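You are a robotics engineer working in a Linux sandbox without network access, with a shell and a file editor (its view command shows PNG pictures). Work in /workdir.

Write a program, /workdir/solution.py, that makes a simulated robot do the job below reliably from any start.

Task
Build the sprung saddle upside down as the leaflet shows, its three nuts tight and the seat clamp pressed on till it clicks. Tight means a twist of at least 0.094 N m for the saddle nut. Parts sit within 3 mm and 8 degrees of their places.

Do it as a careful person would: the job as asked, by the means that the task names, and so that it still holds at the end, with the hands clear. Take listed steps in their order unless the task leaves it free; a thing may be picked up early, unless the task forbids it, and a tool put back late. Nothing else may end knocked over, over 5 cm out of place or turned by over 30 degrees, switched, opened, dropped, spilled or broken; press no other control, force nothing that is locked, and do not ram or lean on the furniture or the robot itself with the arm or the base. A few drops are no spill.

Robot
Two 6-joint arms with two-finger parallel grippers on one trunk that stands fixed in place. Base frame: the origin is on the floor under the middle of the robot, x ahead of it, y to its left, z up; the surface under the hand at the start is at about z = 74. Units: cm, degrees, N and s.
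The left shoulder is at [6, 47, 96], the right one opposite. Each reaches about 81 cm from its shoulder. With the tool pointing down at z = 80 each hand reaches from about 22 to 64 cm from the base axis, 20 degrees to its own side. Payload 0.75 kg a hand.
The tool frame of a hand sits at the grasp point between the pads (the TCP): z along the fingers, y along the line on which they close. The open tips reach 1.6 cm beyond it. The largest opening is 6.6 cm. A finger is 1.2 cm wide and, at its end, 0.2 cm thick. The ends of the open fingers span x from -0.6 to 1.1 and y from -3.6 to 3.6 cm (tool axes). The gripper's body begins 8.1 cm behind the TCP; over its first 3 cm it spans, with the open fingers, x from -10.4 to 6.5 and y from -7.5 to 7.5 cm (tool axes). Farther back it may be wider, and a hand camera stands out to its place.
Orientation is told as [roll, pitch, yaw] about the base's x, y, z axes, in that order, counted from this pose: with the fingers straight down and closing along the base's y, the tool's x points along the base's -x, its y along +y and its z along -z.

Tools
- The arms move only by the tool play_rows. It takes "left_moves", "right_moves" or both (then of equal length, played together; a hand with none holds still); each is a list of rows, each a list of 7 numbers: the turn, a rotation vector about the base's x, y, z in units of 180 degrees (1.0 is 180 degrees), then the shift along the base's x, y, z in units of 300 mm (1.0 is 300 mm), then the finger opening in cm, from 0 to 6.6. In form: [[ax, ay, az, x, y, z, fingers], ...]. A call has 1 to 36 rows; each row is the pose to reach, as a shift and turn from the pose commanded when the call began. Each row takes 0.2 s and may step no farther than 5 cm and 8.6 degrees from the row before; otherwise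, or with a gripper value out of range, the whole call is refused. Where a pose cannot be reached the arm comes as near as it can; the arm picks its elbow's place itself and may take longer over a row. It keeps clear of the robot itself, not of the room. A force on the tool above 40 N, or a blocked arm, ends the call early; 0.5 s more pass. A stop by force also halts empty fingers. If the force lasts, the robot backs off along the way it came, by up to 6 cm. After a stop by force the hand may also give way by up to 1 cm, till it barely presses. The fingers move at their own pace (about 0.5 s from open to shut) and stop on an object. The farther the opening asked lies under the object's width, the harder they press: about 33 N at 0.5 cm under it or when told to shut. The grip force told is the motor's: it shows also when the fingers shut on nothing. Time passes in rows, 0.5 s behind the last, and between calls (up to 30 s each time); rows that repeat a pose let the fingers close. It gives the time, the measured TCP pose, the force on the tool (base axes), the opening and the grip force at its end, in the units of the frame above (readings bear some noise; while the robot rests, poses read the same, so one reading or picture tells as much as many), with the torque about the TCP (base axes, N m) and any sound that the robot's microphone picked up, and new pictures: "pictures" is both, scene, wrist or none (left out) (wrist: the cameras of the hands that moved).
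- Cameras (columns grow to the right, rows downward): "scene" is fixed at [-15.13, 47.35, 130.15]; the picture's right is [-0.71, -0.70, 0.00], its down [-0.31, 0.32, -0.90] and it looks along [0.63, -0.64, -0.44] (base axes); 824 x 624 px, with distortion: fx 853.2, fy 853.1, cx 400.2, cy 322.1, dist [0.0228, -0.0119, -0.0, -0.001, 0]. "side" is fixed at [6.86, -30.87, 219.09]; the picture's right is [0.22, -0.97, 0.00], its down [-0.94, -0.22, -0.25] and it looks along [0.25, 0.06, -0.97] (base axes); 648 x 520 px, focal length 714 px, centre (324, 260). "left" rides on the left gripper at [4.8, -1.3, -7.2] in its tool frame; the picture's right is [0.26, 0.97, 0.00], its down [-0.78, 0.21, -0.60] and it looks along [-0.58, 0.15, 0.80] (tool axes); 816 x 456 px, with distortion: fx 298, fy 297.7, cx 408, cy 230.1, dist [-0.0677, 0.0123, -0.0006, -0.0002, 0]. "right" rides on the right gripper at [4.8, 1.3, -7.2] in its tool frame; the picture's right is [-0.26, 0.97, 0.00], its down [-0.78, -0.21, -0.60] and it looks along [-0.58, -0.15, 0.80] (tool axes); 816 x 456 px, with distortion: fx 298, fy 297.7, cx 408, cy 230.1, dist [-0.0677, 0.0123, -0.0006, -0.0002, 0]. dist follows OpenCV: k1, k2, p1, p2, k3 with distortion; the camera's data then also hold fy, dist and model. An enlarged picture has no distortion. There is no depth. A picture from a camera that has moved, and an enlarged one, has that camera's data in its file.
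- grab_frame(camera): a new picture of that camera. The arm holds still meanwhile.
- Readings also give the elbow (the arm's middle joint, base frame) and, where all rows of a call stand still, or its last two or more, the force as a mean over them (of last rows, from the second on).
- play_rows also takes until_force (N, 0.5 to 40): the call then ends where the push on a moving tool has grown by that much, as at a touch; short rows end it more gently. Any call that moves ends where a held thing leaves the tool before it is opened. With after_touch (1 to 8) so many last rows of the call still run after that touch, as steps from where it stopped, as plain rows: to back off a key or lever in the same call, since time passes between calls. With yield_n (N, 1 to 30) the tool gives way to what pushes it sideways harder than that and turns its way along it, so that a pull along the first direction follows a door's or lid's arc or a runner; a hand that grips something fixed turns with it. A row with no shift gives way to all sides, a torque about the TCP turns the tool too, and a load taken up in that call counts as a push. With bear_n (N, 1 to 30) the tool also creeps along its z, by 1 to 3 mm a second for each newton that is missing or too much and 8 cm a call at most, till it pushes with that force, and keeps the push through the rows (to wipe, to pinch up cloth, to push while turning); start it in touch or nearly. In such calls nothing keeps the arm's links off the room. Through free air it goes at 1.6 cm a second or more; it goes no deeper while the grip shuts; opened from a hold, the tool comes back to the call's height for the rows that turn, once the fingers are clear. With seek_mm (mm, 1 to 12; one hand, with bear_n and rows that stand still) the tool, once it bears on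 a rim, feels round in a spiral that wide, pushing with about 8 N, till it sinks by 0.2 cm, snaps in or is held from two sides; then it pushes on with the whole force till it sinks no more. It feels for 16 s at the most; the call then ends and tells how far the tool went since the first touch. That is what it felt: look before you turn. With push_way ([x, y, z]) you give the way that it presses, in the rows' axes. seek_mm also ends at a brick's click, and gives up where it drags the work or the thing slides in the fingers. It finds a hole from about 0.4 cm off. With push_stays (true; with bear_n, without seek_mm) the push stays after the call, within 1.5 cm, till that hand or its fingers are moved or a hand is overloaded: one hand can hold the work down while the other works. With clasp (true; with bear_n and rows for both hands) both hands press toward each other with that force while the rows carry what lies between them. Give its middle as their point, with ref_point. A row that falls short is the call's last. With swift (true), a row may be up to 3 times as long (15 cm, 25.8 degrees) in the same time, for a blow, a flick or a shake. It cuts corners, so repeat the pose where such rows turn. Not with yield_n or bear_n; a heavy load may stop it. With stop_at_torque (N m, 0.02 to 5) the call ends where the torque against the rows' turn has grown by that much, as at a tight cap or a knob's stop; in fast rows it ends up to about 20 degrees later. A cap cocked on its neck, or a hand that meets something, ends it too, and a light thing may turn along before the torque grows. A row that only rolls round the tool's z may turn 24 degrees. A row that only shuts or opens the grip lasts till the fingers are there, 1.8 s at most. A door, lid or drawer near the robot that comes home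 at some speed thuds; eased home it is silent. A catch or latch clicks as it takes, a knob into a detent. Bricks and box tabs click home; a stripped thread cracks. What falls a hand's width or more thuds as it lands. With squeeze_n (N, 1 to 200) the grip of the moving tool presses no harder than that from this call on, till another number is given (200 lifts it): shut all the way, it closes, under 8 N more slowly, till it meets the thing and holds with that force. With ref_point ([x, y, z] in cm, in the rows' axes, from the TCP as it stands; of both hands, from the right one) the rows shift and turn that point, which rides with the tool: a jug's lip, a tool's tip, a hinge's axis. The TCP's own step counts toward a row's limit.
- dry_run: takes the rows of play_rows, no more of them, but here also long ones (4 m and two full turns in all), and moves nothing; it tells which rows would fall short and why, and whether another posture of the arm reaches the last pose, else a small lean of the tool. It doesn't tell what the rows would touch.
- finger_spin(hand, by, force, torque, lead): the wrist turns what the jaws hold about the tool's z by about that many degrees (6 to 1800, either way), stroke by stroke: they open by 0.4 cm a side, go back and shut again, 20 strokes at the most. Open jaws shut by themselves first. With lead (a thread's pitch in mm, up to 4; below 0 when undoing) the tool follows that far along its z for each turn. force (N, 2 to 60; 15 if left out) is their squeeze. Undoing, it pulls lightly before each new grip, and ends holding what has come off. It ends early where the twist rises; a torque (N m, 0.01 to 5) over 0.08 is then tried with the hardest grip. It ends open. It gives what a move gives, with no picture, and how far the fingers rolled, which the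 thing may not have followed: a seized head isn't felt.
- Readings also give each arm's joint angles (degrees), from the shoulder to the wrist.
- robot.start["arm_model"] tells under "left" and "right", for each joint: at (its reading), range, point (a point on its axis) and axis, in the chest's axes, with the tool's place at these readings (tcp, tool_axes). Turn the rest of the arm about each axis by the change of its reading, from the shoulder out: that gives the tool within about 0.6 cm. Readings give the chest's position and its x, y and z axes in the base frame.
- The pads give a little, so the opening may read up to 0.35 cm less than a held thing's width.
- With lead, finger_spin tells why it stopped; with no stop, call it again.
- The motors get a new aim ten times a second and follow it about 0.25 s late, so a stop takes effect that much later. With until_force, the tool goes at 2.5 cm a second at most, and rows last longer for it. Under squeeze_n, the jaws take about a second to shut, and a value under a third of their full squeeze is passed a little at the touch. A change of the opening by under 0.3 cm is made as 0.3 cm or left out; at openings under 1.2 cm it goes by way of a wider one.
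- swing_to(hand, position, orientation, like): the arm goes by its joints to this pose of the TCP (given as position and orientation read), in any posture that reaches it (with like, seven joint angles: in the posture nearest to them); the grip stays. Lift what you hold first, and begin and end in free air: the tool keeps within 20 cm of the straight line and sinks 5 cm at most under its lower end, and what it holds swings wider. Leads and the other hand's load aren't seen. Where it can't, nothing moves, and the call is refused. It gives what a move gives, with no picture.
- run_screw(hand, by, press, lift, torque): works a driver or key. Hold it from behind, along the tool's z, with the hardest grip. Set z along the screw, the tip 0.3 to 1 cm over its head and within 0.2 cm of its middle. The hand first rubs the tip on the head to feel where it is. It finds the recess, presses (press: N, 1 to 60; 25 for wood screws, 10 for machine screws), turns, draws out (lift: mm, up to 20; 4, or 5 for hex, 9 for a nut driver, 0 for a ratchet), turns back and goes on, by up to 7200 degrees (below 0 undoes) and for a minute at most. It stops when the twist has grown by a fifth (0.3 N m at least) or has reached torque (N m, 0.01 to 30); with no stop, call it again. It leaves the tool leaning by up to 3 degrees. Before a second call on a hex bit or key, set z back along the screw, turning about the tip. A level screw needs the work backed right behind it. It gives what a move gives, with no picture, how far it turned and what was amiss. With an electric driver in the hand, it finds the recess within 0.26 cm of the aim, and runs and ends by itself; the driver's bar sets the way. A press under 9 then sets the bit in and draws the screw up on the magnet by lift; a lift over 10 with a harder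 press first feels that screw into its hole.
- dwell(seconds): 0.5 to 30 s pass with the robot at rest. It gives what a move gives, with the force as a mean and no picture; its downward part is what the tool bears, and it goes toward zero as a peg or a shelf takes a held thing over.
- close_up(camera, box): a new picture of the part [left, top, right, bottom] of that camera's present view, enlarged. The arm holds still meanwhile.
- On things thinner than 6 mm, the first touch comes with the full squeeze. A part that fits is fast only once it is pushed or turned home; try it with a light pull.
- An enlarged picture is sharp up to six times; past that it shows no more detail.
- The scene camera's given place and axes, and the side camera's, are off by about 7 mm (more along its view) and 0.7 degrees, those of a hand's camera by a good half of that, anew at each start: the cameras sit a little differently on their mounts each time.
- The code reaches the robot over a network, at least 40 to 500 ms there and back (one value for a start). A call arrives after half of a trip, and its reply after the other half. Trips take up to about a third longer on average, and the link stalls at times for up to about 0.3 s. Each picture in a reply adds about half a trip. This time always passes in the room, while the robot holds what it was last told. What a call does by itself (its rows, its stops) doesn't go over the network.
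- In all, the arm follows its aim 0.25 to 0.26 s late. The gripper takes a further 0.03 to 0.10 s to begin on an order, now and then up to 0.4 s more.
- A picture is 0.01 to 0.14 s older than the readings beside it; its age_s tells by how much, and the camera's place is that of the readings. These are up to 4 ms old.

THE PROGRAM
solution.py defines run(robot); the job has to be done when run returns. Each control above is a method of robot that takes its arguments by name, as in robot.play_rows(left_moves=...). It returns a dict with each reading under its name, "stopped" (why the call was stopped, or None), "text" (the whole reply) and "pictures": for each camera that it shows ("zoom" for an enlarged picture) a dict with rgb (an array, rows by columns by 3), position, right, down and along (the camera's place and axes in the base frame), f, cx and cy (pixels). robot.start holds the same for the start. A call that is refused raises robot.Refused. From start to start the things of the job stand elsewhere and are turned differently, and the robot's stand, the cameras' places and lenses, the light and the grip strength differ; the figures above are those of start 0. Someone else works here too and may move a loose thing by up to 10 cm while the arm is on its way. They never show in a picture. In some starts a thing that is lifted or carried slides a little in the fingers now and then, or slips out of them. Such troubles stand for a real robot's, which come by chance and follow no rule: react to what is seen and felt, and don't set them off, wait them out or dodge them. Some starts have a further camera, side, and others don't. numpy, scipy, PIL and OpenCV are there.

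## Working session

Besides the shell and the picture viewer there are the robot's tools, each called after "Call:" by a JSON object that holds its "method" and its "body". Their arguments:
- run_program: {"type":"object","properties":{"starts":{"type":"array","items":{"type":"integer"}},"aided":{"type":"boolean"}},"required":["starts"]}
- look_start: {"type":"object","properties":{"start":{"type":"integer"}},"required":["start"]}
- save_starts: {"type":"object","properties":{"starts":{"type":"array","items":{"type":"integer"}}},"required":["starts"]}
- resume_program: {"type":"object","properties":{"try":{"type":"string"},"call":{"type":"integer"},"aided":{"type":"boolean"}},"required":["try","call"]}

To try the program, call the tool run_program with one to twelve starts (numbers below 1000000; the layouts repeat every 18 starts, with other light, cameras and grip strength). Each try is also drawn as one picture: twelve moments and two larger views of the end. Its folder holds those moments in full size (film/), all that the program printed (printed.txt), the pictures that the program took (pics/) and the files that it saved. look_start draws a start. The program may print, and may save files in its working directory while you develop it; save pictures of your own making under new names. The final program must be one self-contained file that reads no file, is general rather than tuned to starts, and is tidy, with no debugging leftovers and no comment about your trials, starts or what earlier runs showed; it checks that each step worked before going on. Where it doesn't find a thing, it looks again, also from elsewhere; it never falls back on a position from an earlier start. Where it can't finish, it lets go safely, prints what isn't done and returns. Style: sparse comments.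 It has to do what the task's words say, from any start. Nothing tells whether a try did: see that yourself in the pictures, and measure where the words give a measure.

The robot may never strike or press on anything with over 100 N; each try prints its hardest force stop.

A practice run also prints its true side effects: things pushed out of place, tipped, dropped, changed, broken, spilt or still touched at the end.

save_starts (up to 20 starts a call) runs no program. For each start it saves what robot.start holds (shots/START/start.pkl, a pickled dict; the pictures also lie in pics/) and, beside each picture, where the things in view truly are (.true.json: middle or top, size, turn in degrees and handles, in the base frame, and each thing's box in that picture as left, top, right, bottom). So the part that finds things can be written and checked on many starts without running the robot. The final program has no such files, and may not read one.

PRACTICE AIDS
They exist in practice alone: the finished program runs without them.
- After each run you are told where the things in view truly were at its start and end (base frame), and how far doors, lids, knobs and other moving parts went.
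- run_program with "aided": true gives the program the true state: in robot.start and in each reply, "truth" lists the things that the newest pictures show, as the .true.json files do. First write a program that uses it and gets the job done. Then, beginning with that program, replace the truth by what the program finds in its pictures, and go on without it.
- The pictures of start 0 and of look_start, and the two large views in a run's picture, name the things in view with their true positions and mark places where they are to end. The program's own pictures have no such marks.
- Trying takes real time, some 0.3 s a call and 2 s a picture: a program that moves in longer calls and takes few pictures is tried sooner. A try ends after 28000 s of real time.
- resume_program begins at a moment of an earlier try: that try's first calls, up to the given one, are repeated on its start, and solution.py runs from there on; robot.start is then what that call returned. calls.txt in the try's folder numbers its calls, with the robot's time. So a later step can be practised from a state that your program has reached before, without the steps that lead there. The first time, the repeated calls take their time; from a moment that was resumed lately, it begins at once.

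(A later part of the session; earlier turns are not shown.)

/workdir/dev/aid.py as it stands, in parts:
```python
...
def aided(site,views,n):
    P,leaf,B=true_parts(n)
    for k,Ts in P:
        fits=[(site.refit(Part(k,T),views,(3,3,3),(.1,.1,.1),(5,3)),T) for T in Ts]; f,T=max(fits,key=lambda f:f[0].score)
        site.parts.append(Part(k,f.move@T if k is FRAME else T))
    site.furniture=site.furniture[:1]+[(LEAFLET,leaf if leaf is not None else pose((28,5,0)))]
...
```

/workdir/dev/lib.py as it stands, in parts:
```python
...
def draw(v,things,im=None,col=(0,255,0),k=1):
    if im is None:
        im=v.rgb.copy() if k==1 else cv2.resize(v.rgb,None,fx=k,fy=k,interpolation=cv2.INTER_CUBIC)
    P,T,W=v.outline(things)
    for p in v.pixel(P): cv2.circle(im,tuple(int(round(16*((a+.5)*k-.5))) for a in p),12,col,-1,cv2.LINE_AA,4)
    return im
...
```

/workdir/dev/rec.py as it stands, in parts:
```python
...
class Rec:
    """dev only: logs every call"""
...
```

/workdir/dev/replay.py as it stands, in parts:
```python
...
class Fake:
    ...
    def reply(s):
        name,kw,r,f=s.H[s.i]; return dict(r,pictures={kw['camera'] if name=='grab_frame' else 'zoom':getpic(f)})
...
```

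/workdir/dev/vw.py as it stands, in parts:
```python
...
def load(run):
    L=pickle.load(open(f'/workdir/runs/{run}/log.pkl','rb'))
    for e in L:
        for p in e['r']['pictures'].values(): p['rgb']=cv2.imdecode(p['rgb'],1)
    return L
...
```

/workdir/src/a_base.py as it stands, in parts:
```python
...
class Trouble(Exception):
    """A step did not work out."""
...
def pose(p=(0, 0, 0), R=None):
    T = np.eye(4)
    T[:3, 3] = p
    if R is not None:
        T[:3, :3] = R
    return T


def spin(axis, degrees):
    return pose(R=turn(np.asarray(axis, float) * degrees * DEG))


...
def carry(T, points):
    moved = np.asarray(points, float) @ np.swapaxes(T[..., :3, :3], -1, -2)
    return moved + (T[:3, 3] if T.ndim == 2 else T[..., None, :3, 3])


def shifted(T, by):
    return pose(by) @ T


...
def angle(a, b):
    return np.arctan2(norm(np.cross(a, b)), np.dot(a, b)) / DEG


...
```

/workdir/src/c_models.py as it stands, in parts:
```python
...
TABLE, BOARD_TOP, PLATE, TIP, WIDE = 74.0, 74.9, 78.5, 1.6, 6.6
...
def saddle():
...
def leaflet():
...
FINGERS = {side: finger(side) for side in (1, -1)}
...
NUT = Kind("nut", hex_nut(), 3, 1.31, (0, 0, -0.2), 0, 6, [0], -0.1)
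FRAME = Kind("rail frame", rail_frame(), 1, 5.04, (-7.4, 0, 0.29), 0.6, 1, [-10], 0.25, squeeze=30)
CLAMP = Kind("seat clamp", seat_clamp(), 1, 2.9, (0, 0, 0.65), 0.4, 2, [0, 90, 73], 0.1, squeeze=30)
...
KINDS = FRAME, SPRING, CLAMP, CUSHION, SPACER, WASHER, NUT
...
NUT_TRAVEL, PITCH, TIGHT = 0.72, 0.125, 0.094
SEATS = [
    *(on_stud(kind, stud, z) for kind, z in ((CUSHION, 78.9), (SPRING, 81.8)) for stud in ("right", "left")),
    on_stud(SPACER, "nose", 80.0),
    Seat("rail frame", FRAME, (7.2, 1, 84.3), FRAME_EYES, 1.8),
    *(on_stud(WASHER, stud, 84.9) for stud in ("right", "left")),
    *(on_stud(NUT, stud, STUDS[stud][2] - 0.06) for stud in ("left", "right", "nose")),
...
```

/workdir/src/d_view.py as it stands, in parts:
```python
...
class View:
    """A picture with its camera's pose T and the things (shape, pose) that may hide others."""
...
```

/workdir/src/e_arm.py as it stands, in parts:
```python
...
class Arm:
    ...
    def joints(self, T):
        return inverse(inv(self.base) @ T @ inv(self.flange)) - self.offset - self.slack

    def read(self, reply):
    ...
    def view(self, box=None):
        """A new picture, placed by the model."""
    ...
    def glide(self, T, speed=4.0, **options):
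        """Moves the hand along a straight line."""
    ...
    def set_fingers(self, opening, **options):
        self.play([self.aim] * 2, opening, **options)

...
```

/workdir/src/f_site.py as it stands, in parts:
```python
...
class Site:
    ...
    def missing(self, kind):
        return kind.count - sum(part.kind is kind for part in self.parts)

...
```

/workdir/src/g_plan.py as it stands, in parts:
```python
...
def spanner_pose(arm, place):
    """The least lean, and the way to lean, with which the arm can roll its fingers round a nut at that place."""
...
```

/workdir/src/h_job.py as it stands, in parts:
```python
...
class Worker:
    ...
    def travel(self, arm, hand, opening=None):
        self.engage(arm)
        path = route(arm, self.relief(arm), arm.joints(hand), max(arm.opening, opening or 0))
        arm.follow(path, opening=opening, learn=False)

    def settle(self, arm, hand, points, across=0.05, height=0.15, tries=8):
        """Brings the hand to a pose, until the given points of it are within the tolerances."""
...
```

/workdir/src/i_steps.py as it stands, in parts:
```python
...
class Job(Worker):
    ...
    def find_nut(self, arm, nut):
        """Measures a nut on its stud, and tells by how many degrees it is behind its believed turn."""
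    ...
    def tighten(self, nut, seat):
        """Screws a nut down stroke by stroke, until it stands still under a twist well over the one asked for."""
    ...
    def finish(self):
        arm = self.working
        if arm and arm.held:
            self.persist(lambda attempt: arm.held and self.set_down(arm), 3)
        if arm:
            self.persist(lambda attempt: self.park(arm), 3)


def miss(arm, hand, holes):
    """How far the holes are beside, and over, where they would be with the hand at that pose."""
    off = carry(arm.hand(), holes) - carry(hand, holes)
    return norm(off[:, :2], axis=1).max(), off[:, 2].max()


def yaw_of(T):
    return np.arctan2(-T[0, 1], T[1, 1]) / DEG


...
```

```bash
cd /workdir; cat src/h_job.py src/i_steps.py
```

```text
# ---------------------------------------------------------------- looking, taking and putting

AREA = np.array([[-21.0, -44], [25, 48]])


class Worker:
    def __init__(self, robot):
        self.robot, self.site = robot, Site()
        self.left, self.right = self.arms = [Arm(robot, side) for side in ("left", "right")]
        self.working, self.last_seen, self.eyes = None, None, []

    # -- getting about

    def relief(self, arm):
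        return self.site.relief(arm.held, unseen=any(map(self.site.missing, KINDS)))

    def park(self, arm):
        home = inverse(inv(arm.shoulder) @ pose((28, 48 * arm.sign, 106), DOWN))
        arm.follow(route(arm, self.relief(arm), home, arm.opening), learn=False)
        self.working = None

    def engage(self, arm):
        """Gets the other arm out of this one's way."""
        if self.working not in (None, arm):
            self.park(self.working)
        self.working = arm

    def travel(self, arm, hand, opening=None):
        self.engage(arm)
        path = route(arm, self.relief(arm), arm.joints(hand), max(arm.opening, opening or 0))
        arm.follow(path, opening=opening, learn=False)

    def settle(self, arm, hand, points, across=0.05, height=0.15, tries=8):
        """Brings the hand to a pose, until the given points of it are within the tolerances."""
        points = np.atleast_2d(points)
        targets = carry(hand, points)
        for k in range(tries):
            miss = carry(arm.hand(), points) - targets
            level, off = k and abs(miss[:, 2].mean()) < height, norm(miss[:, :2], axis=1).max()
            if level and off < across:
                return
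            if level and off < 0.25:
                arm.trim_wrist(points, targets)
            else:
                arm.glide(hand)
        arm.trim *= 0.5
        if norm(carry(arm.hand(), points) - targets, axis=1).max() > 0.35 + height:
            raise Trouble(f"the {arm.side} hand does not get to its place")

    # -- finding things

    def find_board(self, arm):
        site = self.site
        if site.robot is not None:
            arm.base = site.robot @ arm.shoulder
        for x, y, yaw in ((28, 14, 0), (26, 28, 0), (30, -2, 0), (34, 10, 40), (34, 10, -40)):
            if site.robot is None:
                self.travel(arm, pose((x, y * arm.sign, 104)) @ spin(Z, yaw) @ pose(R=DOWN))
            else:
                self.look_round(arm, grid((-10, 0, 10), (-10, 0, 10, 20), [PLATE]), 106, 1, register=False)
            if arm.mount is arm.drawn_mount:
                arm.find_mount()
            view = arm.view()
            if site.find_board(arm, view):
                return view
        raise Trouble("the saddle is nowhere to be seen")

    def look_round(self, arm, spots, height, count, need=None, register=True):
        """Looks at the spots from so many new places; need tells how much each spot still wants looking at."""
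        need = np.ones(len(spots)) if need is None else need
        hands, seen = outlooks(arm, self.relief(arm), spots, height)
        eyes, views = (hands @ arm.mount)[:, :3, 3], []
        for _ in range(count):
            worth = seen @ need / (1 + 0.05 * posture_cost(arm, hands) + 0.05 * norm(arm.joints(hands) - arm.q, axis=1))
            for eye in self.eyes[-8:]:
                worth *= np.where(norm(eyes - eye, axis=1) < 5, 0.2, 1)
            if worth.any():
                k = worth.argmax()
                self.travel(arm, hands[k], WIDE)
                self.eyes.append(eyes[k])
                need *= 1 - 0.6 * seen[k]
                views += [self.site.look(arm)] if register else []
        return views

    def survey(self, arms, low, high, height, count):
        spots = grid(*(np.arange(a, b + 1, 4) for a, b in zip(low, high)), [76])
        need = np.ones(len(spots))
        return [view for arm in arms for view in self.look_round(arm, spots, height, count, need)]

    def take_stock(self):
        for arm in self.arms:
            arm.rebase()
        self.park(self.left)
        spots = grid(*(np.arange(a, b + 1, 4) for a, b in AREA.T), [76])
        need, views = np.ones(len(spots)), []
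        for arm in (self.right, self.left):
            self.find_board(arm)
            views += self.look_round(arm, spots, 103, 5, need)
        self.site.find_leaflet(views)
        self.site.find_parts(views, *AREA)

    def search(self):
        """Looks for what is missing: round where it was last seen, then everywhere from several heights."""
        site, wide = self.site, [(self.arms[::-1] if self.working is self.right else self.arms, *AREA, height, 5) for height in (100, 106)]
        near = []
        if self.last_seen is not None:
            low, high = (np.clip(self.last_seen[:2] + reach, *AREA) for reach in (-12, 12))
            arms = sorted(self.arms, key=lambda arm: norm(arm.base[:3, 3] - self.last_seen) - 8 * (arm is self.working))
            near = [(arms[:1], low, high, 99, 4)]
        for arms, low, high, height, count in near + wide:
            if site.leaflet is None or any(map(site.missing, KINDS)):
                views = self.survey(arms, low, high, height, count)
                if site.leaflet is None:
                    site.find_leaflet(views)
                site.find_parts(views, low, high)
        for kind in filter(site.missing, KINDS):
            raise Trouble(f"a {kind.name} is nowhere to be seen")

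    def lose(self, part, why):
        self.site.parts.remove(part)
        self.last_seen = part.place
        raise Trouble(f"the {part.kind.name} {why}")

    # -- measuring from close by

    def close_look(self, arm, part, margin):
        """A whole picture, which corrects the arm's model, and an enlarged one of the part."""
        whole = self.site.look(arm)
        return whole, arm.view(whole.box_round(part.place, 2 * part.kind.radius + margin))

    def sight(self, arm, part):
        """Measures a loose part."""
        whole, close = self.close_look(arm, part, 2.5)
        self.site.refit(part, [whole], (3, 3, 10), (0.6, 0.6, 0.15))
        rest = at_rest(part)
        part.T = part.T if rest is None else rest
        if self.site.refit(part, [close], (2, 2, 5) if rest is None else (0.3, 0.3, 5), (0.2, 0.2, 0.1), (10, 6, 4, 3)) < 0.28:
            self.lose(part, "is not where it was")

    def feel_grip(self, arm):
        """Measures how the held part sits between the fingers."""
        part, kind = arm.held, arm.held.kind
        if not arm.has(kind):
            raise Trouble(f"the {kind.name} has slipped")
        views = self.close_look(arm, part, 1.5)
        hand = arm.hand()
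        axes, pad, prior = hand[:3, :3], carry(hand, kind.pad), stiffness((2, 6, 2), (0.15, 0.04, 0.15), hand[:3, :3])

        def fit_from(T):
            for view, reaches in zip(views, ((8, 5, 3), (10, 6, 4, 3))):
                view.screens = view.fingers
                fit = Fit([(view, [(kind.shape, T)])], pad, prior, reaches)
                T = fit.move @ T
            return fit.score, T

        tries = [fit_from(part.T)]
        if tries[0][0] < 0.45:
            pitched = [nudged(part.T, np.r_[axes[:, 1] * pitch * DEG, 0 * Z], pad) for pitch in range(-48, 49, 6)]
            slides = grid(np.arange(-1.2, 1.3, 0.1), [0], np.arange(-0.8, 1.5, 0.1)) @ axes.T
            tries += [fit_from(T) for _, T in best_places([Scan(views[0], 3)], kind.shape, pitched, slides, 80)[:4]]
        score, part.T = max(tries, key=lambda entry: entry[0] + 0.05 * (entry is tries[0]))
        if score < 0.2:
            raise Trouble(f"it cannot be seen how the {kind.name} sits in the fingers")
        arm.grip = inv(hand) @ part.T
        return views

    # -- taking and putting

    def pick(self, arm, part, hand, grip):
        kind, expected = part.kind, part.place
        self.travel(arm, shifted(hand, 3.5 * Z), kind.gap)
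        self.sight(arm, part)
        if norm(part.place - expected) > 0.6:
            raise Trouble(f"the {kind.name} has moved")
        hand = nearest(part.T @ kind.turns @ grip, hand)
        self.settle(arm, shifted(hand, 1.2 * Z), kind.pad, 0.2, 0.4)
        self.settle(arm, shifted(hand, kind.sink / 2 * Z), kind.pad)
        if kind.sink:
            arm.glide(shifted(hand, -kind.sink * Z), learn=False)
        arm.set_fingers(0.0, squeeze_n=kind.squeeze)
        arm.play([arm.aim] * 3)
        if not arm.has(kind):
            raise Trouble(f"the fingers missed the {kind.name}")
        arm.held, arm.grip = part, inv(arm.hand()) @ part.T
        arm.grip[1, 3] -= carry(arm.grip, kind.spot)[1]
        arm.glide(shifted(arm.hand(), 3 * Z), learn=False)
        self.feel_grip(arm)

    def aligned(self, arm, hand, T):
        """The hand pose next to the given one that puts the held part at T."""
        kind = arm.held.kind
        if kind.sides <= 2:
            return nearest(T @ kind.turns @ inv(arm.grip), hand)
        R = (hand @ arm.grip)[:3, :3]
        return pose(T[:3, 3], swing(R[:, 2], T[:3, 2] * np.sign(R[:, 2] @ T[:3, 2])) @ R) @ inv(arm.grip)

    def hand_for(self, arm, stand):
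        """The best hand pose that brings the held part to the stand, or None."""
        kind = arm.held.kind
        hands = shifted(stand.T, kind.sink * Z) @ stand.turns @ inv(arm.grip)
        costs = hand_costs(arm, self.site.relief(arm.held), hands, kind.gap, stand.rise, 0.15)
        return next((hands[k] for k in np.argsort(costs) if costs[k] < np.inf and arm.clears_robot(hands[k])), None)

    def let_go(self, arm, rise):
        part, arm.held = arm.held, None
        part.T = arm.hand() @ arm.grip
        arm.set_fingers(part.kind.gap)
        arm.glide(shifted(arm.hand(), rise * Z), learn=False)

    def set_down(self, arm, stand=None):
        """Puts the held part down at the stand, or else wherever it can be taken up well."""
        part, kind = arm.held, arm.held.kind
        hand = stand and self.hand_for(arm, stand)
        if hand is None:
            stands = sorted(relay_stands(self.arms, self.site.relief(part), kind), key=lambda stand: stand.costs.min())
            stand, hand = next(((s, hand) for s in stands if (hand := self.hand_for(arm, s)) is not None), (None, None))
        if hand is None:
            raise Trouble(f"there is no place to put the {kind.name} down")
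        self.travel(arm, shifted(hand, 2.5 * Z))
        self.feel_grip(arm)
        hand = shifted(self.aligned(arm, hand, stand.T), kind.sink * Z)
        self.settle(arm, shifted(hand, 0.8 * Z), arm.grip[:3, 3], 0.4, 0.4)
        self.settle(arm, hand, arm.grip[:3, 3], 0.3, 0.12, tries=4)
        self.let_go(arm, 3.5)
        part.T = kind.laid(part.T, BOARD_TOP)
        self.sight(arm, part)

    def take(self, kind, goal):
        """Picks up a part of the kind, and tells the arm and the next stand on the way to the goal."""
        parts = [part for part in self.site.parts if part.kind is kind and not part.fitted]
        sources = [Stand(self.arms, self.site.relief(part), kind, part.T, kind.turns) for part in parts]
        relays = []
        for _ in range(60):
            cost, n, k, grip, stand = first_leg(sources, goal, relays)
            if not relays and not cost < min(source.costs.min() for source in sources) + goal.costs.min() + 6:
                relays = relay_stands(self.arms, self.site.relief(), kind)
                cost, n, k, grip, stand = first_leg(sources, goal, relays)
            if cost == np.inf:
                break
            arm, source = self.arms[k], sources[n]
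            self.engage(arm)
            ways = [(s, s.costs[k, grip].argmin()) for s in (source, stand)]
            barred = [(s, way) for s, way in ways if not arm.clears_robot(s.hands[grip, way])]
            for s, way in barred:
                s.costs[k, grip, way] = np.inf
            if not barred:
                self.pick(arm, parts[n], source.hands[grip, ways[0][1]], kind.grips[grip])
                return arm, stand
        raise Trouble(f"there is no way to bring a {kind.name}")

    def recover(self):
        """After a trouble: notes a lost part, and lifts the hand clear."""
        arm = self.working
        if arm is None:
            return
        if arm.held:
            arm.held.T = arm.hand() @ arm.grip
        if arm.held and not arm.has(arm.held.kind):
            self.site.parts.remove(arm.held)
            self.last_seen, arm.held = arm.held.place, None
        if not arm.held:
            arm.set_fingers(min(arm.opening + 1.0, WIDE))
        relief = self.relief(arm)
        room = relief.room(arm.held.skin, 0.4) if arm.held else hand_room(relief, arm.hand(), arm.opening, 0.4)[0]
        arm.trim[:] = 0
        arm.glide(shifted(arm.hand(), np.clip(1.5 - room, 0.3, 10) * Z), learn=False)
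        arm.rebase()


def nearest(hands, hand):
    return hands[norm(hands[:, :3, :3] - hand[:3, :3], axis=(1, 2)).argmin()]


# ---------------------------------------------------------------- the steps

class Job(Worker):
    def persist(self, action, tries):
        for attempt in range(tries):
            try:
                if attempt:
                    self.recover()
                return action(attempt)
            except (Trouble, self.robot.Refused) as trouble:
                print(trouble)
                last = trouble
        raise Trouble(last)

    def install(self, seat):
        part = self.persist(lambda attempt: self.mount(seat, regrip=attempt % 4 == 3), 12)
        self.persist(lambda attempt: self.check_seat(part, seat, attempt), 3)
        if seat.kind is NUT:
            self.persist(lambda attempt: self.tighten(part, seat), 4)

    def bring(self, seat, regrip):
        """Takes a part, by way of other places if need be, and carries it to over its seat."""
        kind, arm = seat.kind, self.working
        if regrip and arm and arm.held:
            self.set_down(arm)
        for _ in range(5):
            self.search()
            T = shifted(self.site.saddle @ seat.T, (max(kind.release, 0) - kind.sink) * Z)
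            goal = stand = Stand(self.arms, self.site.relief(arm and arm.held), kind, T, seat.turns, seat.drop + 1,
                                 12 if kind is CLAMP else 30)
            if arm and arm.held:
                self.feel_grip(arm)
            else:
                arm, stand = self.take(kind, goal)
            hand = self.hand_for(arm, goal) if stand is goal else None
            if hand is not None:
                self.travel(arm, shifted(hand, (seat.drop + 1.7) * Z))
                return arm
            self.set_down(arm, None if stand is goal else stand)
        raise Trouble(f"the {kind.name} could not be brought")

    def aim_at(self, arm, seat):
        """The hand pose that would put the held part on its seat, and the part's holes in the hand's frame."""
        self.site.track_saddle(self.feel_grip(arm))
        hand = self.aligned(arm, arm.hand(), self.site.saddle @ seat.T)
        return hand, carry(inv(hand) @ self.site.saddle, seat.holes)

    def lower(self, arm, hand, holes, height):
        for push in (0, 0.25):
            arm.glide(shifted(hand, (height - push) * Z), 2.5, learn=False)
            if miss(arm, hand, holes)[1] < max(height, 0) + 0.15 + 0.1 * (height > 0):
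                break

    def mount(self, seat, regrip):
        """Slips a part over its studs or rails, takes it down and lets it go."""
        kind, arm = seat.kind, self.bring(seat, regrip)
        for over, across in ((0.6, 0.15), (0.35, 0.05)):
            hand, holes = self.aim_at(arm, seat)
            self.settle(arm, shifted(hand, (seat.drop + over) * Z), holes, across)
        self.lower(arm, hand, holes, max(seat.drop - 0.8, kind.release))
        hand, holes = self.aim_at(arm, seat)
        aside, over = miss(arm, hand, holes)
        if aside > 0.3 or over > seat.drop - min(0.35, seat.drop / 2):
            raise Trouble(f"the {kind.name} did not go on")
        if over > kind.release + 0.3 and kind is not NUT:
            for height in [h for h in (seat.drop - 2.5, seat.drop - 5) if h > kind.release + 0.5] + [kind.release]:
                self.lower(arm, hand, holes, height)
        part = arm.held
        if kind is CLAMP:
            self.snap(arm, seat)
        part.fitted = True
        try:
            self.let_go(arm, np.clip(seat.drop + 1, 2, 4))
        except Trouble as trouble:
            print(trouble)
        part.T = pose(carry(self.site.saddle, seat.T[:3, 3]), part.T[:3, :3] if kind is NUT else self.site.saddle[:3, :3])
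        return part

    def check_seat(self, part, seat, attempt):
        arm, site = self.working, self.site
        if attempt:
            self.look_round(arm, part.place[None], 100, 1, register=False)
        views = self.close_look(arm, part, 3)
        site.track_saddle(views)
        seen = Part(part.kind, part.T)
        site.parts.remove(part)
        score = site.refit(seen, views[1:], (3, 3, 6), (0.1, 0.1, 0.3))
        site.parts.append(part)
        if score < 0.3 or abs(seen.place[2] - part.place[2]) > 0.25:
            raise Trouble(f"the {seat.name} is not seen in its place")

    def snap(self, arm, seat):
        """Presses the held clamp until it is heard to click."""
        for newtons in range(18, 50, 4):
            arm.press(newtons)
            clicked = any(sound in str(arm.reply.get("heard")) for sound in ("snap", "click"))
            if clicked or arm.reply[arm.side + "_ft_force"][2] > 34:
                break
        arm.play([*np.linspace(arm.aim, arm.lead(arm.q, 0), 4)[1:]])
        if not clicked:
            raise Trouble("the seat clamp did not click")

    def find_nut(self, arm, nut):
        """Measures a nut on its stud, and tells by how many degrees it is behind its believed turn."""
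        site = self.site
        whole = site.look(arm)
        site.track_saddle([whole])
        close, believed, tries = arm.view(whole.box_round(nut.place, 4)), nut.T, []
        for behind in (0, 20, 40):
            nut.T = pose(nut.place) @ spin(Z, behind) @ pose(R=believed[:3, :3])
            site.refit(nut, [whole], (0.5, 0.5, 10), (0.15, 0.15, 0.1), (6, 3))
            tries.append((site.refit(nut, [close], (0.5, 0.5, 10), 0.1, (14, 8, 5, 3)), nut.T))
            nut.T = believed
        score, T = max(tries, key=lambda entry: entry[0])
        if score < 0.25:
            raise Trouble("the nut is not seen on its stud")
        nut.T = pose(T[:3, 3]) @ spin(Z, yaw_of(T))
        return (yaw_of(T) - yaw_of(believed) + 10) % 60 - 10

    def tighten(self, nut, seat):
        """Screws a nut down stroke by stroke, until it stands still under a twist well over the one asked for."""
        lean, frame, arm = min(((*spanner_pose(arm, nut.place), arm) for arm in self.arms), key=lambda entry: entry[0])
        if frame is None:
            raise Trouble("the nut is out of reach")
        span = 300 if lean <= 10 else 120 if lean <= 22 else 60
        seated = seat.T[2, 3] - NUT_TRAVEL

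        def grip(along, rise=0.0):
            """The first roll of a stroke that has the fingers on two flats, and the hand's pose for it."""
            roll = (yaw_of(frame) - yaw_of(nut.T) + span / 2 + 10) % 60 - 10 - span / 2
            height = max(nut.place[2] - 0.2, seated - 0.1 + 0.45 * np.sin(lean * DEG)) + rise
            place = nut.place[:2] + np.clip((seat.T[:3, 3] - nut.place)[:2], -0.07, 0.07)
            return roll, pose((*place, height)) @ frame @ spin(Z, roll) @ pose((-along, 0, -TIP))

        self.travel(arm, grip(0, 2)[1], 2.3)
        twist, trial = 0.0, False
        for _ in range(20 + 3600 // span):
            behind = self.find_nut(arm, nut)
            if trial and twist > 1.5 * TIGHT and behind > 3 and nut.place[2] < seated + 0.2:
                arm.glide(shifted(arm.hand(), 2.5 * Z), learn=False)
                return
            trial = not trial and (behind > 12 or twist > TIGHT)
            roll, hand = grip(0.3 if trial else 0.08)
            self.settle(arm, hand, TIP * Z, 0.08, 0.1, tries=4)
            firm = trial or nut.place[2] < seated + 0.3
            arm.set_fingers(0.0, squeeze_n=200 if firm else 12)
            start = arm.q[5]
            twist = self.try_twist(arm) if trial else self.stroke(arm, span / 2 - roll, firm)
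            turned = (arm.q[5] - start) / DEG
            nut.T = shifted(nut.T @ spin(Z, -turned), -min(PITCH * turned / 360, nut.place[2] - seated) * Z)
            arm.set_fingers(2.2)
            if not trial:
                arm.roll(-span / 2 - roll - turned + (turned + roll - span / 2) * (twist > 0) % 60 * 0)
        raise Trouble("the nut does not get tight")

    @staticmethod
    def stroke(arm, degrees, firm):
        try:
            arm.roll(degrees, 8 if firm else 23, stop_at_torque=0.1)
        except Stopped:
            return 0.1
        return 0.0

    @staticmethod
    def try_twist(arm):
        twists = []
        for degrees in (3, 2, 2):
            arm.roll(degrees)
            twists.append(arm.twist())
        return np.mean(twists)

    def finish(self):
        arm = self.working
        if arm and arm.held:
            self.persist(lambda attempt: arm.held and self.set_down(arm), 3)
        if arm:
            self.persist(lambda attempt: self.park(arm), 3)


def miss(arm, hand, holes):
    """How far the holes are beside, and over, where they would be with the hand at that pose."""
    off = carry(arm.hand(), holes) - carry(hand, holes)
    return norm(off[:, :2], axis=1).max(), off[:, 2].max()


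def yaw_of(T):
    return np.arctan2(-T[0, 1], T[1, 1]) / DEG


def run(robot):
    job, left = Job(robot), list(SEATS)
    try:
        job.take_stock()
        while left:
            job.install(left[0])
            print("done:", left.pop(0).name)
    except (Trouble, robot.Refused) as trouble:
        print(f"gave up ({trouble}); not done:", ", ".join(seat.name for seat in left))
    try:
        job.finish()
    except Trouble as trouble:
        print(f"the hand could not be cleared ({trouble})")
```

```bash
cd /workdir; for f in lib dbg rec aid replay r1 sh c1 vw; do echo "--- $f"; cat dev/$f.py; done; cat solution.py
```

```text
--- lib
import glob,os,json,pickle,sys
os.environ.setdefault('OPENBLAS_NUM_THREADS','1')
for _f in sorted(glob.glob('/workdir/src/*.py')): exec(compile(open(_f).read(),_f,'exec'))
sys.path.insert(0,'/workdir/dev')
from vw import load,sheet
np.set_printoptions(precision=2,suppress=True,linewidth=200)
def draw(v,things,im=None,col=(0,255,0),k=1):
    if im is None:
        im=v.rgb.copy() if k==1 else cv2.resize(v.rgb,None,fx=k,fy=k,interpolation=cv2.INTER_CUBIC)
    P,T,W=v.outline(things)
    for p in v.pixel(P): cv2.circle(im,tuple(int(round(16*((a+.5)*k-.5))) for a in p),12,col,-1,cv2.LINE_AA,4)
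    return im
def top(v,z,x0,x1,y0,y1,res,T=None):
    xs=np.arange(x1,x0,-res); ys=np.arange(y1,y0,-res)
    G=np.stack([*np.meshgrid(xs,ys,indexing='ij'),np.full((len(xs),len(ys)),z)],-1)
    if T is not None: G=carry(T,G)
    g=v.pixel(G).astype(np.float32)
    return cv2.remap(v.rgb,g[...,0],g[...,1],cv2.INTER_CUBIC)
def pic(run,n,cam):
    b=f'/workdir/runs/{run}/pics/{n:03d}_{cam}'; p=json.load(open(b+'.json')); p['rgb']=cv2.imread(b+'.png')[:,:,::-1].copy(); return p
--- dbg
import lib
from lib import *
from rec import Rec
import time
G=vars(lib); LOGF=open('log.txt','w'); NOW=[None]; NF=[0]
def say(*a): print(f'[{NOW[0].n if NOW[0] else 0} {NOW[0].t if NOW[0] else 0:.0f}s]',*a,file=LOGF,flush=True)
G['print']=say; G['say']=say
def snap(view,things,tag,cols=((0,255,0),(255,0,255),(0,255,255))):
    im=view.rgb.copy()
    for t,c in zip(things,cols):
        if t: im=draw(view,t,im,c)
    os.makedirs('dbg',exist_ok=True); cv2.putText(im,tag,(5,im.shape[0]-8),0,.6,(255,255,0),2)
    cv2.imwrite(f'dbg/{NOW[0].n:04d}_{tag.split()[0]}.jpg',im[:,:,::-1],[cv2.IMWRITE_JPEG_QUALITY,88])
G['snap']=snap
_c=Arm.correct
def correct(s,fit,H,prior):
    say('   reg',s.side,round(fit.score,2),fit.count,(fit.twist[:3]/DEG).round(2),(fit.twist[3:]*10).round(1),'chi',round(fit.twist@prior@fit.twist,1)); _c(s,fit,H,prior)
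Arm.correct=correct
def wrap(robot): NOW[0]=Rec(robot); return NOW[0]
--- rec
import pickle,time
class Rec:
    """dev only: logs every call"""
    def __init__(s,robot):
        s._r=robot; s.start=robot.start; s.Refused=robot.Refused; s._f=open('calls.pkl','wb'); s.n=0; s.t=0; s.truth=robot.start.get('truth')
        pickle.dump(('start',{},{k:v for k,v in robot.start.items() if k!='pictures'}),s._f)
    def __getattr__(s,name):
        f=getattr(s._r,name)
        def g(**k):
            r=f(**k); s.n+=1; s.t=r.get('t',s.t); s.truth=r.get('truth') or s.truth
            pickle.dump((name,k,{a:b for a,b in r.items() if a!='pictures'}),s._f); s._f.flush(); return r
        return g
def calls(run):
    f=open(f'/workdir/runs/{run}/calls.pkl','rb'); out=[]
    while True:
        try: out.append(pickle.load(f))
        except EOFError: return out
--- aid
from lib import *
KINDS={'spring cushion':CUSHION,'coil spring':SPRING,'nose spacer':SPACER,'saddle washer':WASHER,'saddle nut':NUT,'rail frame':FRAME,'seat clamp':CLAMP}
def truth(n):
    S={}
    for f in glob.glob(f'/workdir/shots/{n%18}/pics/*.true.json'):
        for t in json.load(open(f))['things']: S[tuple(t['centre'])]=t
    return list(S.values())
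def layout(start):
    p=np.array(start['left_position']+start['right_position'])
    return int(np.argmin([norm(p-np.array(s['left_position']+s['right_position'])) for s in (pickle.load(open(f'/workdir/shots/{n}/start.pkl','rb')) for n in range(18))]))
def true_parts(n):
    S=truth(n); B=np.array([t for t in S if t['name']=='saddle board'][0]['centre'])*[1,1,0]; out=[]; leaf=None
    for t in S:
        c=np.array(t['centre'])-B; k=KINDS.get(t['name'])
        if t['name']=='saddle leaflet': leaf=pose(c*[1,1,0])@spin(Z,t['yaw']+90)
        if not k: continue
        if k is FRAME: Ts=[pose(c)@spin(Z,t['yaw']+90)@spin(Y,t['tilt']*np.cos(a))@spin(X,t['tilt']*np.sin(a))@pose((8,0,.9)) for a in(0,.4,-.4)]
        elif k is CLAMP: Ts=[pose(c)@spin(Z,t['yaw']+a)@spin(Y,t['tilt']) for a in(90,-90)]
        elif k is NUT: Ts=[pose(c)]
        else: Ts=[pose(c)@spin(Z,t['yaw']+a)@spin(Y,t['tilt']) for a in((0,90,180,270) if t['tilt'] else (0,))]
        out.append((k,Ts))
    return out,leaf,B
def aided(site,views,n):
    P,leaf,B=true_parts(n)
    for k,Ts in P:
        fits=[(site.refit(Part(k,T),views,(3,3,3),(.1,.1,.1),(5,3)),T) for T in Ts]; f,T=max(fits,key=lambda f:f[0].score)
        site.parts.append(Part(k,f.move@T if k is FRAME else T))
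    site.furniture=site.furniture[:1]+[(LEAFLET,leaf if leaf is not None else pose((28,5,0)))]
KN={k.name:k for k in KINDS.values()}
def save(job,tag):
    R=job.robot; R.dwell(seconds=.5)
    d=dict(arms=[{k:v for k,v in a.__dict__.items() if k not in('robot','held','reply')} for a in job.arms],held=[job.site.parts.index(a.held) if a.held else None for a in job.arms],
      parts=[{**p.__dict__,'kind':p.kind.name} for p in job.site.parts],saddle=job.site.saddle,furn=[T for s,T in job.site.furniture],working=job.working and job.arms.index(job.working),n=R.n)
    pickle.dump(d,open(f'ck_{tag}.pkl','wb')); print('CHECKPOINT',tag,R.n)
def restore(robot,path):
    d=pickle.load(open(path,'rb')); job=Job(robot); site=job.site
    for p in d['parts']: q=Part(KN[p['kind']],p['T']); q.__dict__.update({**p,'kind':q.kind}); site.parts.append(q)
    for a,s,h in zip(job.arms,d['arms'],d['held']): a.__dict__.update(s); a.held=None if h is None else site.parts[h]; a.read(robot.start)
    site.nest[1]=SADDLE,d['saddle']; site.furniture=list(zip((ROBOT,LEAFLET),d['furn'])); job.working=None if d['working'] is None else job.arms[d['working']]
    return job
def put(job,kind,stud,z,**k):
    site=job.site; part=min((p for p in site.parts if p.kind is kind and not p.fitted),key=lambda p:p.place[1]); S=STUDS[stud]
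    if kind is FRAME: seat=pose((7.2,1,z)); holes=carry(seat,FRAME_EYES); drop=1.8
    else: seat=pose((*S[:2],z)); holes=np.array([[*S[:2],z-kind.corners[:,2].max()]]); drop=S[2]-holes[0,2]
    arm,stand=job.fetch(part,site.saddle@seat,kind.turns,drop+1,**k)
    job.thread(arm,stand,seat,holes,drop)
--- replay
from lib import *
from rec import calls
def getpic(f):
    p=json.load(open(f[:-4]+'.json')); p['rgb']=cv2.imread(f)[:,:,::-1].copy(); return p
def history(run):
    """calls with their pictures"""
    C=calls(run); F=sorted(f for f in glob.glob(f'/workdir/runs/{run}/pics/*.png') if not os.path.basename(f).startswith('000')); k=0; out=[]
    for name,kw,r in C:
        f=None
        if name in('grab_frame','close_up'): f=F[k]; k+=1
        out.append((name,kw,r,f))
    return out
class Fake:
    def __init__(s,run): s.H=history(run); s.start=s.H[0][2]; s.i=0
    def reply(s):
        name,kw,r,f=s.H[s.i]; return dict(r,pictures={kw['camera'] if name=='grab_frame' else 'zoom':getpic(f)})
    def grab_frame(s,camera): return s.reply()
    def close_up(s,camera,box): return s.reply()
--- r1
from replay import *
_c=Arm.correct
def correct(s,fit,H,prior):
    print('   reg',s.side,round(fit.score,2),fit.count,(fit.twist[:3]/DEG).round(2),(fit.twist[3:]*10).round(1),'chi',round(fit.twist@prior@fit.twist,1)); _c(s,fit,H,prior)
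Arm.correct=correct
for run in sys.argv[1:]:
    R=Fake(run); site=Site(); print(run)
    for side in('left','right'):
        A=Arm(R,side); idx=[i for i,h in enumerate(R.H) if h[0]=='grab_frame' and h[1]['camera']==side]; it=iter(idx)
        def nxt(*a):
            R.i=next(it); q=A.q; A.read(R.H[R.i-1][2]); A.forget(norm(A.q-q))
        A.set_fingers=nxt; A.find_mount()
        while True:
            nxt()
            if site.find_board(A): break
        for k in range(3): nxt(); v=site.look(A)
        print(A.offset/DEG,inv(A.base@inv(A.shoulder))[:3,3])
--- sh
import sys,glob,cv2
from vw import sheet
run=sys.argv[1]; lo,hi=int(sys.argv[2]),int(sys.argv[3]); cols=int(sys.argv[4]) if len(sys.argv)>4 else 3; pat=sys.argv[5] if len(sys.argv)>5 else ''
F=[f for f in sorted(glob.glob(f'/workdir/runs/{run}/dbg/*{pat}*.jpg')) if lo<=int(f.split('/')[-1][:4])<=hi]
sheet([cv2.imread(f)[:,:,::-1].copy() for f in F],cols,'/tmp/a.png',w=min(816,1600//cols),labels=[f.split('/')[-1][:4] for f in F])
--- c1
from lib import *
from rec import calls
run,lo,hi,side=sys.argv[1],int(sys.argv[2]),int(sys.argv[3]),sys.argv[4]
C=calls(run)
for i in range(lo,hi+1):
    name,kw,r=C[i]
    rows=kw.get(side+'_moves')
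    print(i,name,f"{r.get('t',0):.1f}",len(rows) if rows else '',r.get(side+'_position'),r.get(side+'_orientation'),r.get(side+'_ft_force'),r.get(side+'_joint angles'),r.get(side+'_opening'),r.get('stopped') or '')
--- vw
import pickle, cv2, numpy as np
def load(run):
    L=pickle.load(open(f'/workdir/runs/{run}/log.pkl','rb'))
    for e in L:
        for p in e['r']['pictures'].values(): p['rgb']=cv2.imdecode(p['rgb'],1)
    return L
def sheet(ims,cols,out,w=None,labels=None):
    if w: ims=[cv2.resize(i,(w,int(i.shape[0]*w/i.shape[1])),interpolation=cv2.INTER_AREA if w<i.shape[1] else cv2.INTER_CUBIC) for i in ims]
    H=max(i.shape[0] for i in ims); W=max(i.shape[1] for i in ims)
    rows=(len(ims)+cols-1)//cols
    c=np.zeros((rows*H,cols*W,3),np.uint8)
    for k,i in enumerate(ims):
        i=np.ascontiguousarray(i[:,:,::-1]) if i.ndim==3 else cv2.cvtColor(i,cv2.COLOR_GRAY2BGR)
        cv2.putText(i,str(labels[k] if labels else k),(4,18),0,0.6,(0,255,255),2)
        c[k//cols*H:k//cols*H+i.shape[0],k%cols*W:k%cols*W+i.shape[1]]=i
    cv2.imwrite(out,c)
import sys,traceback; sys.path.insert(0,'/workdir/dev')
from dbg import *
def run(robot):
    rng=np.random.default_rng(1); out=[]
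    arms=[Arm(robot,s) for s in('left','right')]
    for arm in arms:
        arm.rebase(); arm.follow([inverse(inv(arm.shoulder)@pose((28,48*arm.sign,106),DOWN))])
    for arm in arms:
        n=0
        while n<450:
            a=rng.uniform(0,360); lean=rng.uniform(-60,60)
            T=pose((rng.uniform(20,36),arm.sign*rng.uniform(-22,45),rng.uniform(75,81)))@spin(Z,a)@spin(Y,lean)@pose(R=DOWN)
            if posture_cost(arm,T)>10 or carry(T,BODY.skin(2.0))[:,0].min()>23: continue
            n+=1; q=arm.joints(T); q0=arm.joints(shifted(T,[6,0,10]))
            aims=np.vstack([np.linspace(arm.aim,q0,5)[1:],np.linspace(q0,q,4)[1:]])
            origin,*poses=arm.shoulder@forward(np.vstack([arm.aim,aims]))
            rows=[np.r_[turn_vector(P[:3,:3]@origin[:3,:3].T)/np.pi,(P-origin)[:3,3]/30,4].tolist() for P in poses]
            try: out.append((arm.side,T,robot.dry_run(**{arm.side+'_moves':rows})['text']))
            except Exception as e: out.append((arm.side,T,'EXC '+str(e)))
    pickle.dump(out,open('dry.pkl','wb'))
```

View /workdir/start0/pics/000_scene.png

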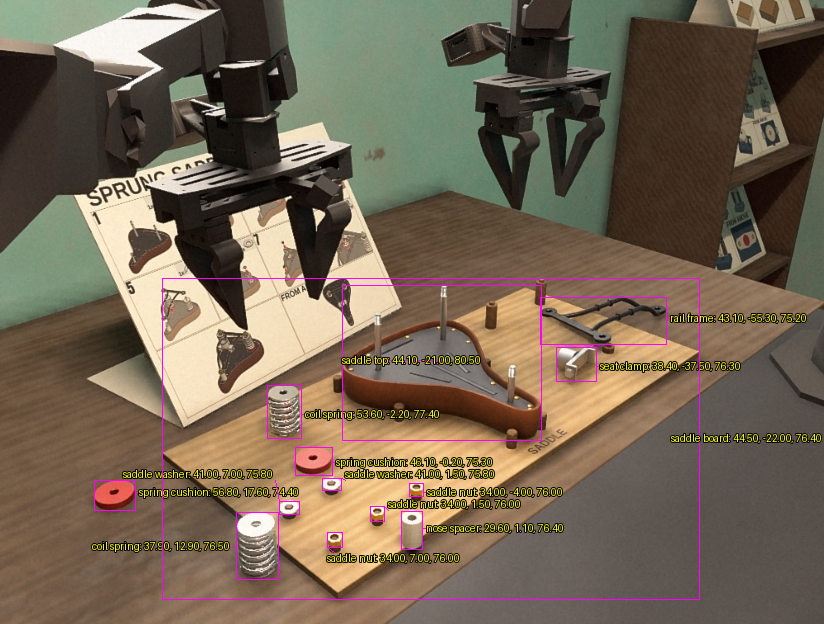

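```bash
cd /workdir; python - <<'EOF'
import re
p='src/c_models.py'; s=open(p).read(); s=s.replace('1, [-10], 0.25','1, [10], 0.25'); open(p,'w').write(s)
p='src/i_steps.py'; s=open(p).read()
a=s.index('    def tighten('); b=s.index('    def finish(')
s=s[:a]+'''    def tighten(self, nut, seat):
        """Screws a nut down stroke by stroke, until it stands under a twist well over the one asked for."""
        lean, frame, arm = min(((*spanner_pose(arm, nut.place), arm) for arm in self.arms), key=lambda entry: entry[0])
        if frame is None:
            raise Trouble("the nut is out of reach")
        span = 300 if lean <= 10 else 120 if lean <= 22 else 60
        seated, drags, stiff = seat.T[2, 3] - NUT_TRAVEL, [0.04], False

        def grip():
            """The roll that puts the fingers on two flats for the next stroke or trial, and the hand's pose."""
            first, along = (-30, 0.3) if stiff else (-span / 2 - 15, 0.08)
            roll = (yaw_of(frame) - yaw_of(nut.T) - first) % 60 + first
            height = max(nut.place[2] - 0.2, seated - 0.1 + 0.45 * np.sin(lean * DEG))
            stud = carry(self.site.saddle, seat.T[:3, 3])
            place = nut.place[:2] + np.clip((stud - nut.place)[:2], -0.05, 0.05)
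            return roll, pose((*place, height)) @ frame @ spin(Z, roll) @ pose((-along, 0, -TIP))

        self.travel(arm, shifted(grip()[1], 2 * Z), 2.3)
        for _ in range(20 + 3600 // span):
            arm.roll((arm.joints(grip()[1]) - arm.q)[5] / DEG)
            if self.find_nut(arm, nut) > 12 and not stiff and nut.place[2] < seated + 0.3:
                stiff = True
                continue
            roll, hand = grip()
            self.settle(arm, hand, TIP * Z, 0.08, 0.1, tries=4)
            firm, start = nut.place[2] < seated + 0.3, arm.q[5]
            arm.set_fingers(0.0, squeeze_n=200 if stiff else 20 if firm else 12)
            if not arm.has(NUT):
                raise Trouble("the fingers missed the nut")
            twist = 0.0
            if stiff:
                twist, stiff = self.try_twist(arm) - np.median(drags), False
            else:
                stiff = self.stroke(arm, span / 2 - roll, firm)
                drags += [] if stiff else [arm.twist()]
            turned = (arm.q[5] - start) / DEG
            arm.set_fingers(2.3)
            if twist > 1.3 * TIGHT:
                self.find_nut(arm, nut)
                if nut.place[2] < seated + 0.15:
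                    print(f"{seat.name}: tightened with {twist:.2f} N m")
                    return arm.glide(shifted(arm.hand(), 2.5 * Z), learn=False)
            sunk = np.clip(nut.place[2] - seated, 0, PITCH * abs(turned) / 360)
            nut.T = shifted(nut.T @ spin(Z, -turned), -sunk * Z)
        raise Trouble("the nut does not get tight")

    @staticmethod
    def stroke(arm, degrees, careful):
        """Tells whether a rising twist ended it."""
        try:
            arm.roll(degrees, 8 if careful else 23, stop_at_torque=0.1)
        except Stopped:
            return True
        return False

    @staticmethod
    def try_twist(arm):
        twists = []
        for degrees in (4, 2, 2):
            arm.roll(degrees)
            twists.append(arm.twist())
        return np.mean(twists)

'''+s[b:]
open(p,'w').write(s)
EOF
cat > dev/dbg.py <<'EOF'
import lib, traceback, io, time
from lib import *
from rec import Rec
G=vars(lib); LOGF=open('log.txt','w'); NOW=[None]; JOB=[None]; _print=print
def say(*a): _print(f'[{NOW[0].n if NOW[0] else 0} {NOW[0].t if NOW[0] else 0:.0f}s]',*a,file=LOGF,flush=True)
G['print']=lambda *a: say('>>',*a)
def snap(view,things,tag,cols=((0,255,0),(255,0,255),(0,255,255))):
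    im=view.rgb.copy()
    for t,c in zip(things,cols):
        if t: im=draw(view,t,im,c)
    os.makedirs('dbg',exist_ok=True); cv2.putText(im,tag,(5,im.shape[0]-8),0,.6,(255,255,0),2)
    cv2.imwrite(f'dbg/{NOW[0].n:04d}_{tag.split()[0]}.jpg',im[:,:,::-1],[cv2.IMWRITE_JPEG_QUALITY,85])
def wrap(robot,n=0): NOW[0]=Rec(robot); NOW[0].n=n; return NOW[0]
def hook(cls,name,before=None,after=None):
    f=getattr(cls,name); static=isinstance(cls.__dict__.get(name),staticmethod)
    def g(*a,**k):
        if before: before(*a,**k)
        r=f(*a,**k)
        if after: after(r,*a,**k)
        return r
    setattr(cls,name,staticmethod(g) if static else g)
TN={'cushion':'spring cushion','spring':'coil spring','spacer':'nose spacer','washer':'saddle washer','nut':'saddle nut','rail frame':'rail frame','seat clamp':'seat clamp'}
SEEN={}
def off(part):
    T=NOW[0].truth
    if not T: return ''
    B=[t for t in T if t['name']=='saddle board']
    if B: SEEN['B']=np.array(B[0]['centre'])*[1,1,0]
    c=[t for t in T if t['name']==TN[part.kind.name]]
    if not c or 'B' not in SEEN: return 'true ?'
    t=min(c,key=lambda t:norm(np.array(t['centre'])-SEEN['B']-part.place))
    return f"err {part.place-np.array(t['centre'])+SEEN['B']} yaw {t.get('yaw')} tilt {t.get('tilt')}"
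def tilt(T): return round(min(angle(T[:3,2],Z),angle(T[:3,2],-Z)),1)
def desc(p): return f'{p.kind.name} {p.place} yaw {yaw_of(p.T):.0f} tilt {tilt(p.T)} {off(p)}'
LAST={}
hook(Arm,'correct',lambda s,fit,H,prior: say('      reg',s.side,round(fit.score,2),fit.count,(fit.twist[:3]/DEG).round(2),(fit.twist[3:]*10).round(1),'chi',round(fit.twist@prior@fit.twist,1)))
hook(Site,'register',after=lambda r,s,arm,view,*a: r or (say('      reg FAILED'),snap(view,[s.nest],'regfail')))
hook(Site,'refit',after=lambda r,s,part,views,*a,**k: LAST.update(score=r,views=views,part=part))
_Fit=Fit.__init__
def _fit(s,*a,**k): _Fit(s,*a,**k); LAST['fit']=s
Fit.__init__=_fit
def tryhook(cls,name,fin):
    f=getattr(cls,name)
    def g(*a,**k):
        try: r=f(*a,**k)
        except Trouble: fin(None,*a,**k); raise
        fin(r,*a,**k); return r
    setattr(cls,name,g)
def _sight(r,s,arm,part): say('   sight',round(LAST['score'],2),desc(part)); snap(LAST['views'][0],[[part.thing]],f"sight {part.kind.name} {LAST['score']:.2f}")
tryhook(Worker,'sight',_sight)
hook(Worker,'close_look',after=lambda r,*a: LAST.update(close=r))
def _feel(r,s,arm):
    p=arm.held; say('   grip',round(LAST['fit'].score,2),'open',arm.opening,'at',carry(arm.grip,p.kind.spot),desc(p))
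    if r: snap(r[1],[[p.thing]],f"grip {p.kind.name} {LAST['fit'].score:.2f}")
tryhook(Worker,'feel_grip',_feel)
def _seat(r,s,part,seat,attempt): say('   seat',round(LAST['score'],2),desc(LAST['part']),'saddle',s.site.saddle[:2,3],round(yaw_of(s.site.saddle),2)); snap(LAST['views'][0],[[LAST['part'].thing]],f"seat {part.kind.name} {LAST['score']:.2f}")
tryhook(Job,'check_seat',_seat)
def _nut(r,s,arm,nut): say('   nut',round(LAST['score'],2),'behind',r and round(r,1),desc(nut)); snap(LAST['views'][0],[[nut.thing]],f"nut {LAST['score']:.2f}")
tryhook(Job,'find_nut',_nut)
hook(Job,'stroke',after=lambda r,arm,d,c: say('   stroke',round(d),c,'stopped' if r else '','twist',round(arm.twist(),3),'open',arm.opening))
hook(Job,'try_twist',after=lambda r,arm: say('   trial',round(r,3),'open',arm.opening))
hook(Worker,'pick',lambda s,arm,part,hand,grip: say('  pick',arm.side,desc(part),'lean',round(angle(hand[:3,2],-Z)),'q',(arm.joints(hand)/DEG).round()))
hook(Worker,'set_down',lambda s,arm,stand=None: say('  set_down',arm.side,stand and (stand.T[:3,3],tilt(stand.T))))
hook(Worker,'recover',lambda s: say('  recover'))
hook(Worker,'survey',lambda s,arms,*a: say('  survey',[x.side for x in arms],*a))
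def _settle(r,s,arm,hand,points,*a,**k): say('     settled',NOW[0].n-LAST['n0'],((carry(arm.hand(),np.atleast_2d(points))-carry(hand,np.atleast_2d(points)))*10).round(1).tolist())
hook(Worker,'settle',lambda *a,**k: LAST.update(n0=NOW[0].n),_settle)
hook(Job,'lower',after=lambda r,s,arm,hand,holes,h: say('     lowered to',round(h,2),np.round(miss(arm,hand,holes),2),arm.reply[arm.side+'_ft_force']))
hook(Arm,'press',after=lambda r,arm,n: say('     press',n,arm.reply[arm.side+'_ft_force'],arm.reply.get('heard'),arm.hand()[:3,3]))
def _parts0(s,views,low,high):
    LAST['t0']=time.process_time(); LAST['had']=list(s.parts); dump((views,low,high,s),f'views_{NOW[0].n}.pkl')
def _parts(r,s,views,low,high):
    say('  find_parts cpu',round(time.process_time()-LAST['t0'],1),'missing',[k.name for k in KINDS if s.missing(k)],'leaflet',None if s.leaflet is None else (s.leaflet[:2,3],round(yaw_of(s.leaflet))))
    for p in s.parts:
        if p not in LAST['had']: say('     found',desc(p))
hook(Site,'find_parts',_parts0,_parts)
from keep import dump,undump
def _install(job,seat):
    JOB[0]=job; k=SEATS.index(seat); job.robot.dwell(seconds=.5); dump(job,f'ck_{k}.pkl',job.robot); say('CHECKPOINT',k,seat.name,'cpu',round(time.process_time()))
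hook(Job,'install',_install)
def guarded(f):
    try: f()
    except Exception: say(traceback.format_exc()); _print(traceback.format_exc()[-600:])
    say('END cpu',round(time.process_time()))
    _print(''.join(l for l in open('log.txt') if '>>' in l and 'done: ' not in l or 'not done' in l)[-900:])
def whole(robot,upto=99):
    G['SEATS']=SEATS[:upto]; guarded(lambda: lib.run(wrap(robot)))
def resume(robot,run,k,upto=99):
    n=int([l for l in open(f'/workdir/runs/{run}/log.txt') if f'CHECKPOINT {k} ' in l][0][1:].split()[0])
    R=wrap(robot,n); job=undump(f'/workdir/runs/{run}/ck_{k}.pkl',R)
    for a in job.arms: a.read(robot.start)
    job.take_stock=lambda:None; G['Job']=lambda robot:job; G['SEATS']=SEATS[k:upto]
    guarded(lambda: lib.run(R))
EOF
cat > dev/keep.py <<'EOF'
import lib,pickle,cv2,numpy as np
def _names():
    N={k:v for k,v in vars(lib).items() if isinstance(v,(lib.Shape,lib.Kind))}
    N.update({'shape '+k.name:k.shape for k in lib.KINDS}); N.update({f'finger{s}':f for s,f in lib.FINGERS.items()}); return N
def _view(d):
    v=lib.View.__new__(lib.View); v.__dict__.update(d); v.rgb=cv2.imdecode(d['rgb'],1)
    v.tone=np.sqrt(cv2.GaussianBlur(v.rgb.astype(np.float32),(0,0),0.7)+8)*20; return v
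def dump(x,path,robot=None):
    ids={id(v):k for k,v in _names().items()}
    if robot is not None: ids[id(robot)]='robot'
    class P(pickle.Pickler):
        def persistent_id(s,o): return ids.get(id(o))
        def reducer_override(s,o):
            if isinstance(o,lib.View): return _view,({**{k:v for k,v in o.__dict__.items() if k!='tone'},'rgb':cv2.imencode('.png',o.rgb)[1]},)
            return NotImplemented
    with open(path,'wb') as f: P(f).dump(x)
def undump(path,robot=None):
    N={**_names(),'robot':robot}
    class U(pickle.Unpickler):
        def persistent_load(s,k): return N[k]
    return U(open(path,'rb')).load()
EOF
python - <<'EOF'
s=open('/workdir/dev/aid.py').read(); s=s[:s.index('def aided(')].replace('KINDS=','NAMED=').replace('KINDS.get','NAMED.get'); open('/workdir/dev/aid.py','w').write(s)
EOF
cat > solution.py <<'EOF'
import sys; sys.path.insert(0,'/workdir/dev')
from dbg import *
def run(robot): whole(robot,0)
EOF
mkdir -p /tmp/t && cd /tmp/t && python -c "
import sys; sys.path.insert(0,'/workdir'); import solution"; df -h /workdir | tail -1; du -sh /workdir/runs
```

```text
/dev/vda        252G  3.2G   79G   4% /
1.2G	/workdir/runs
```

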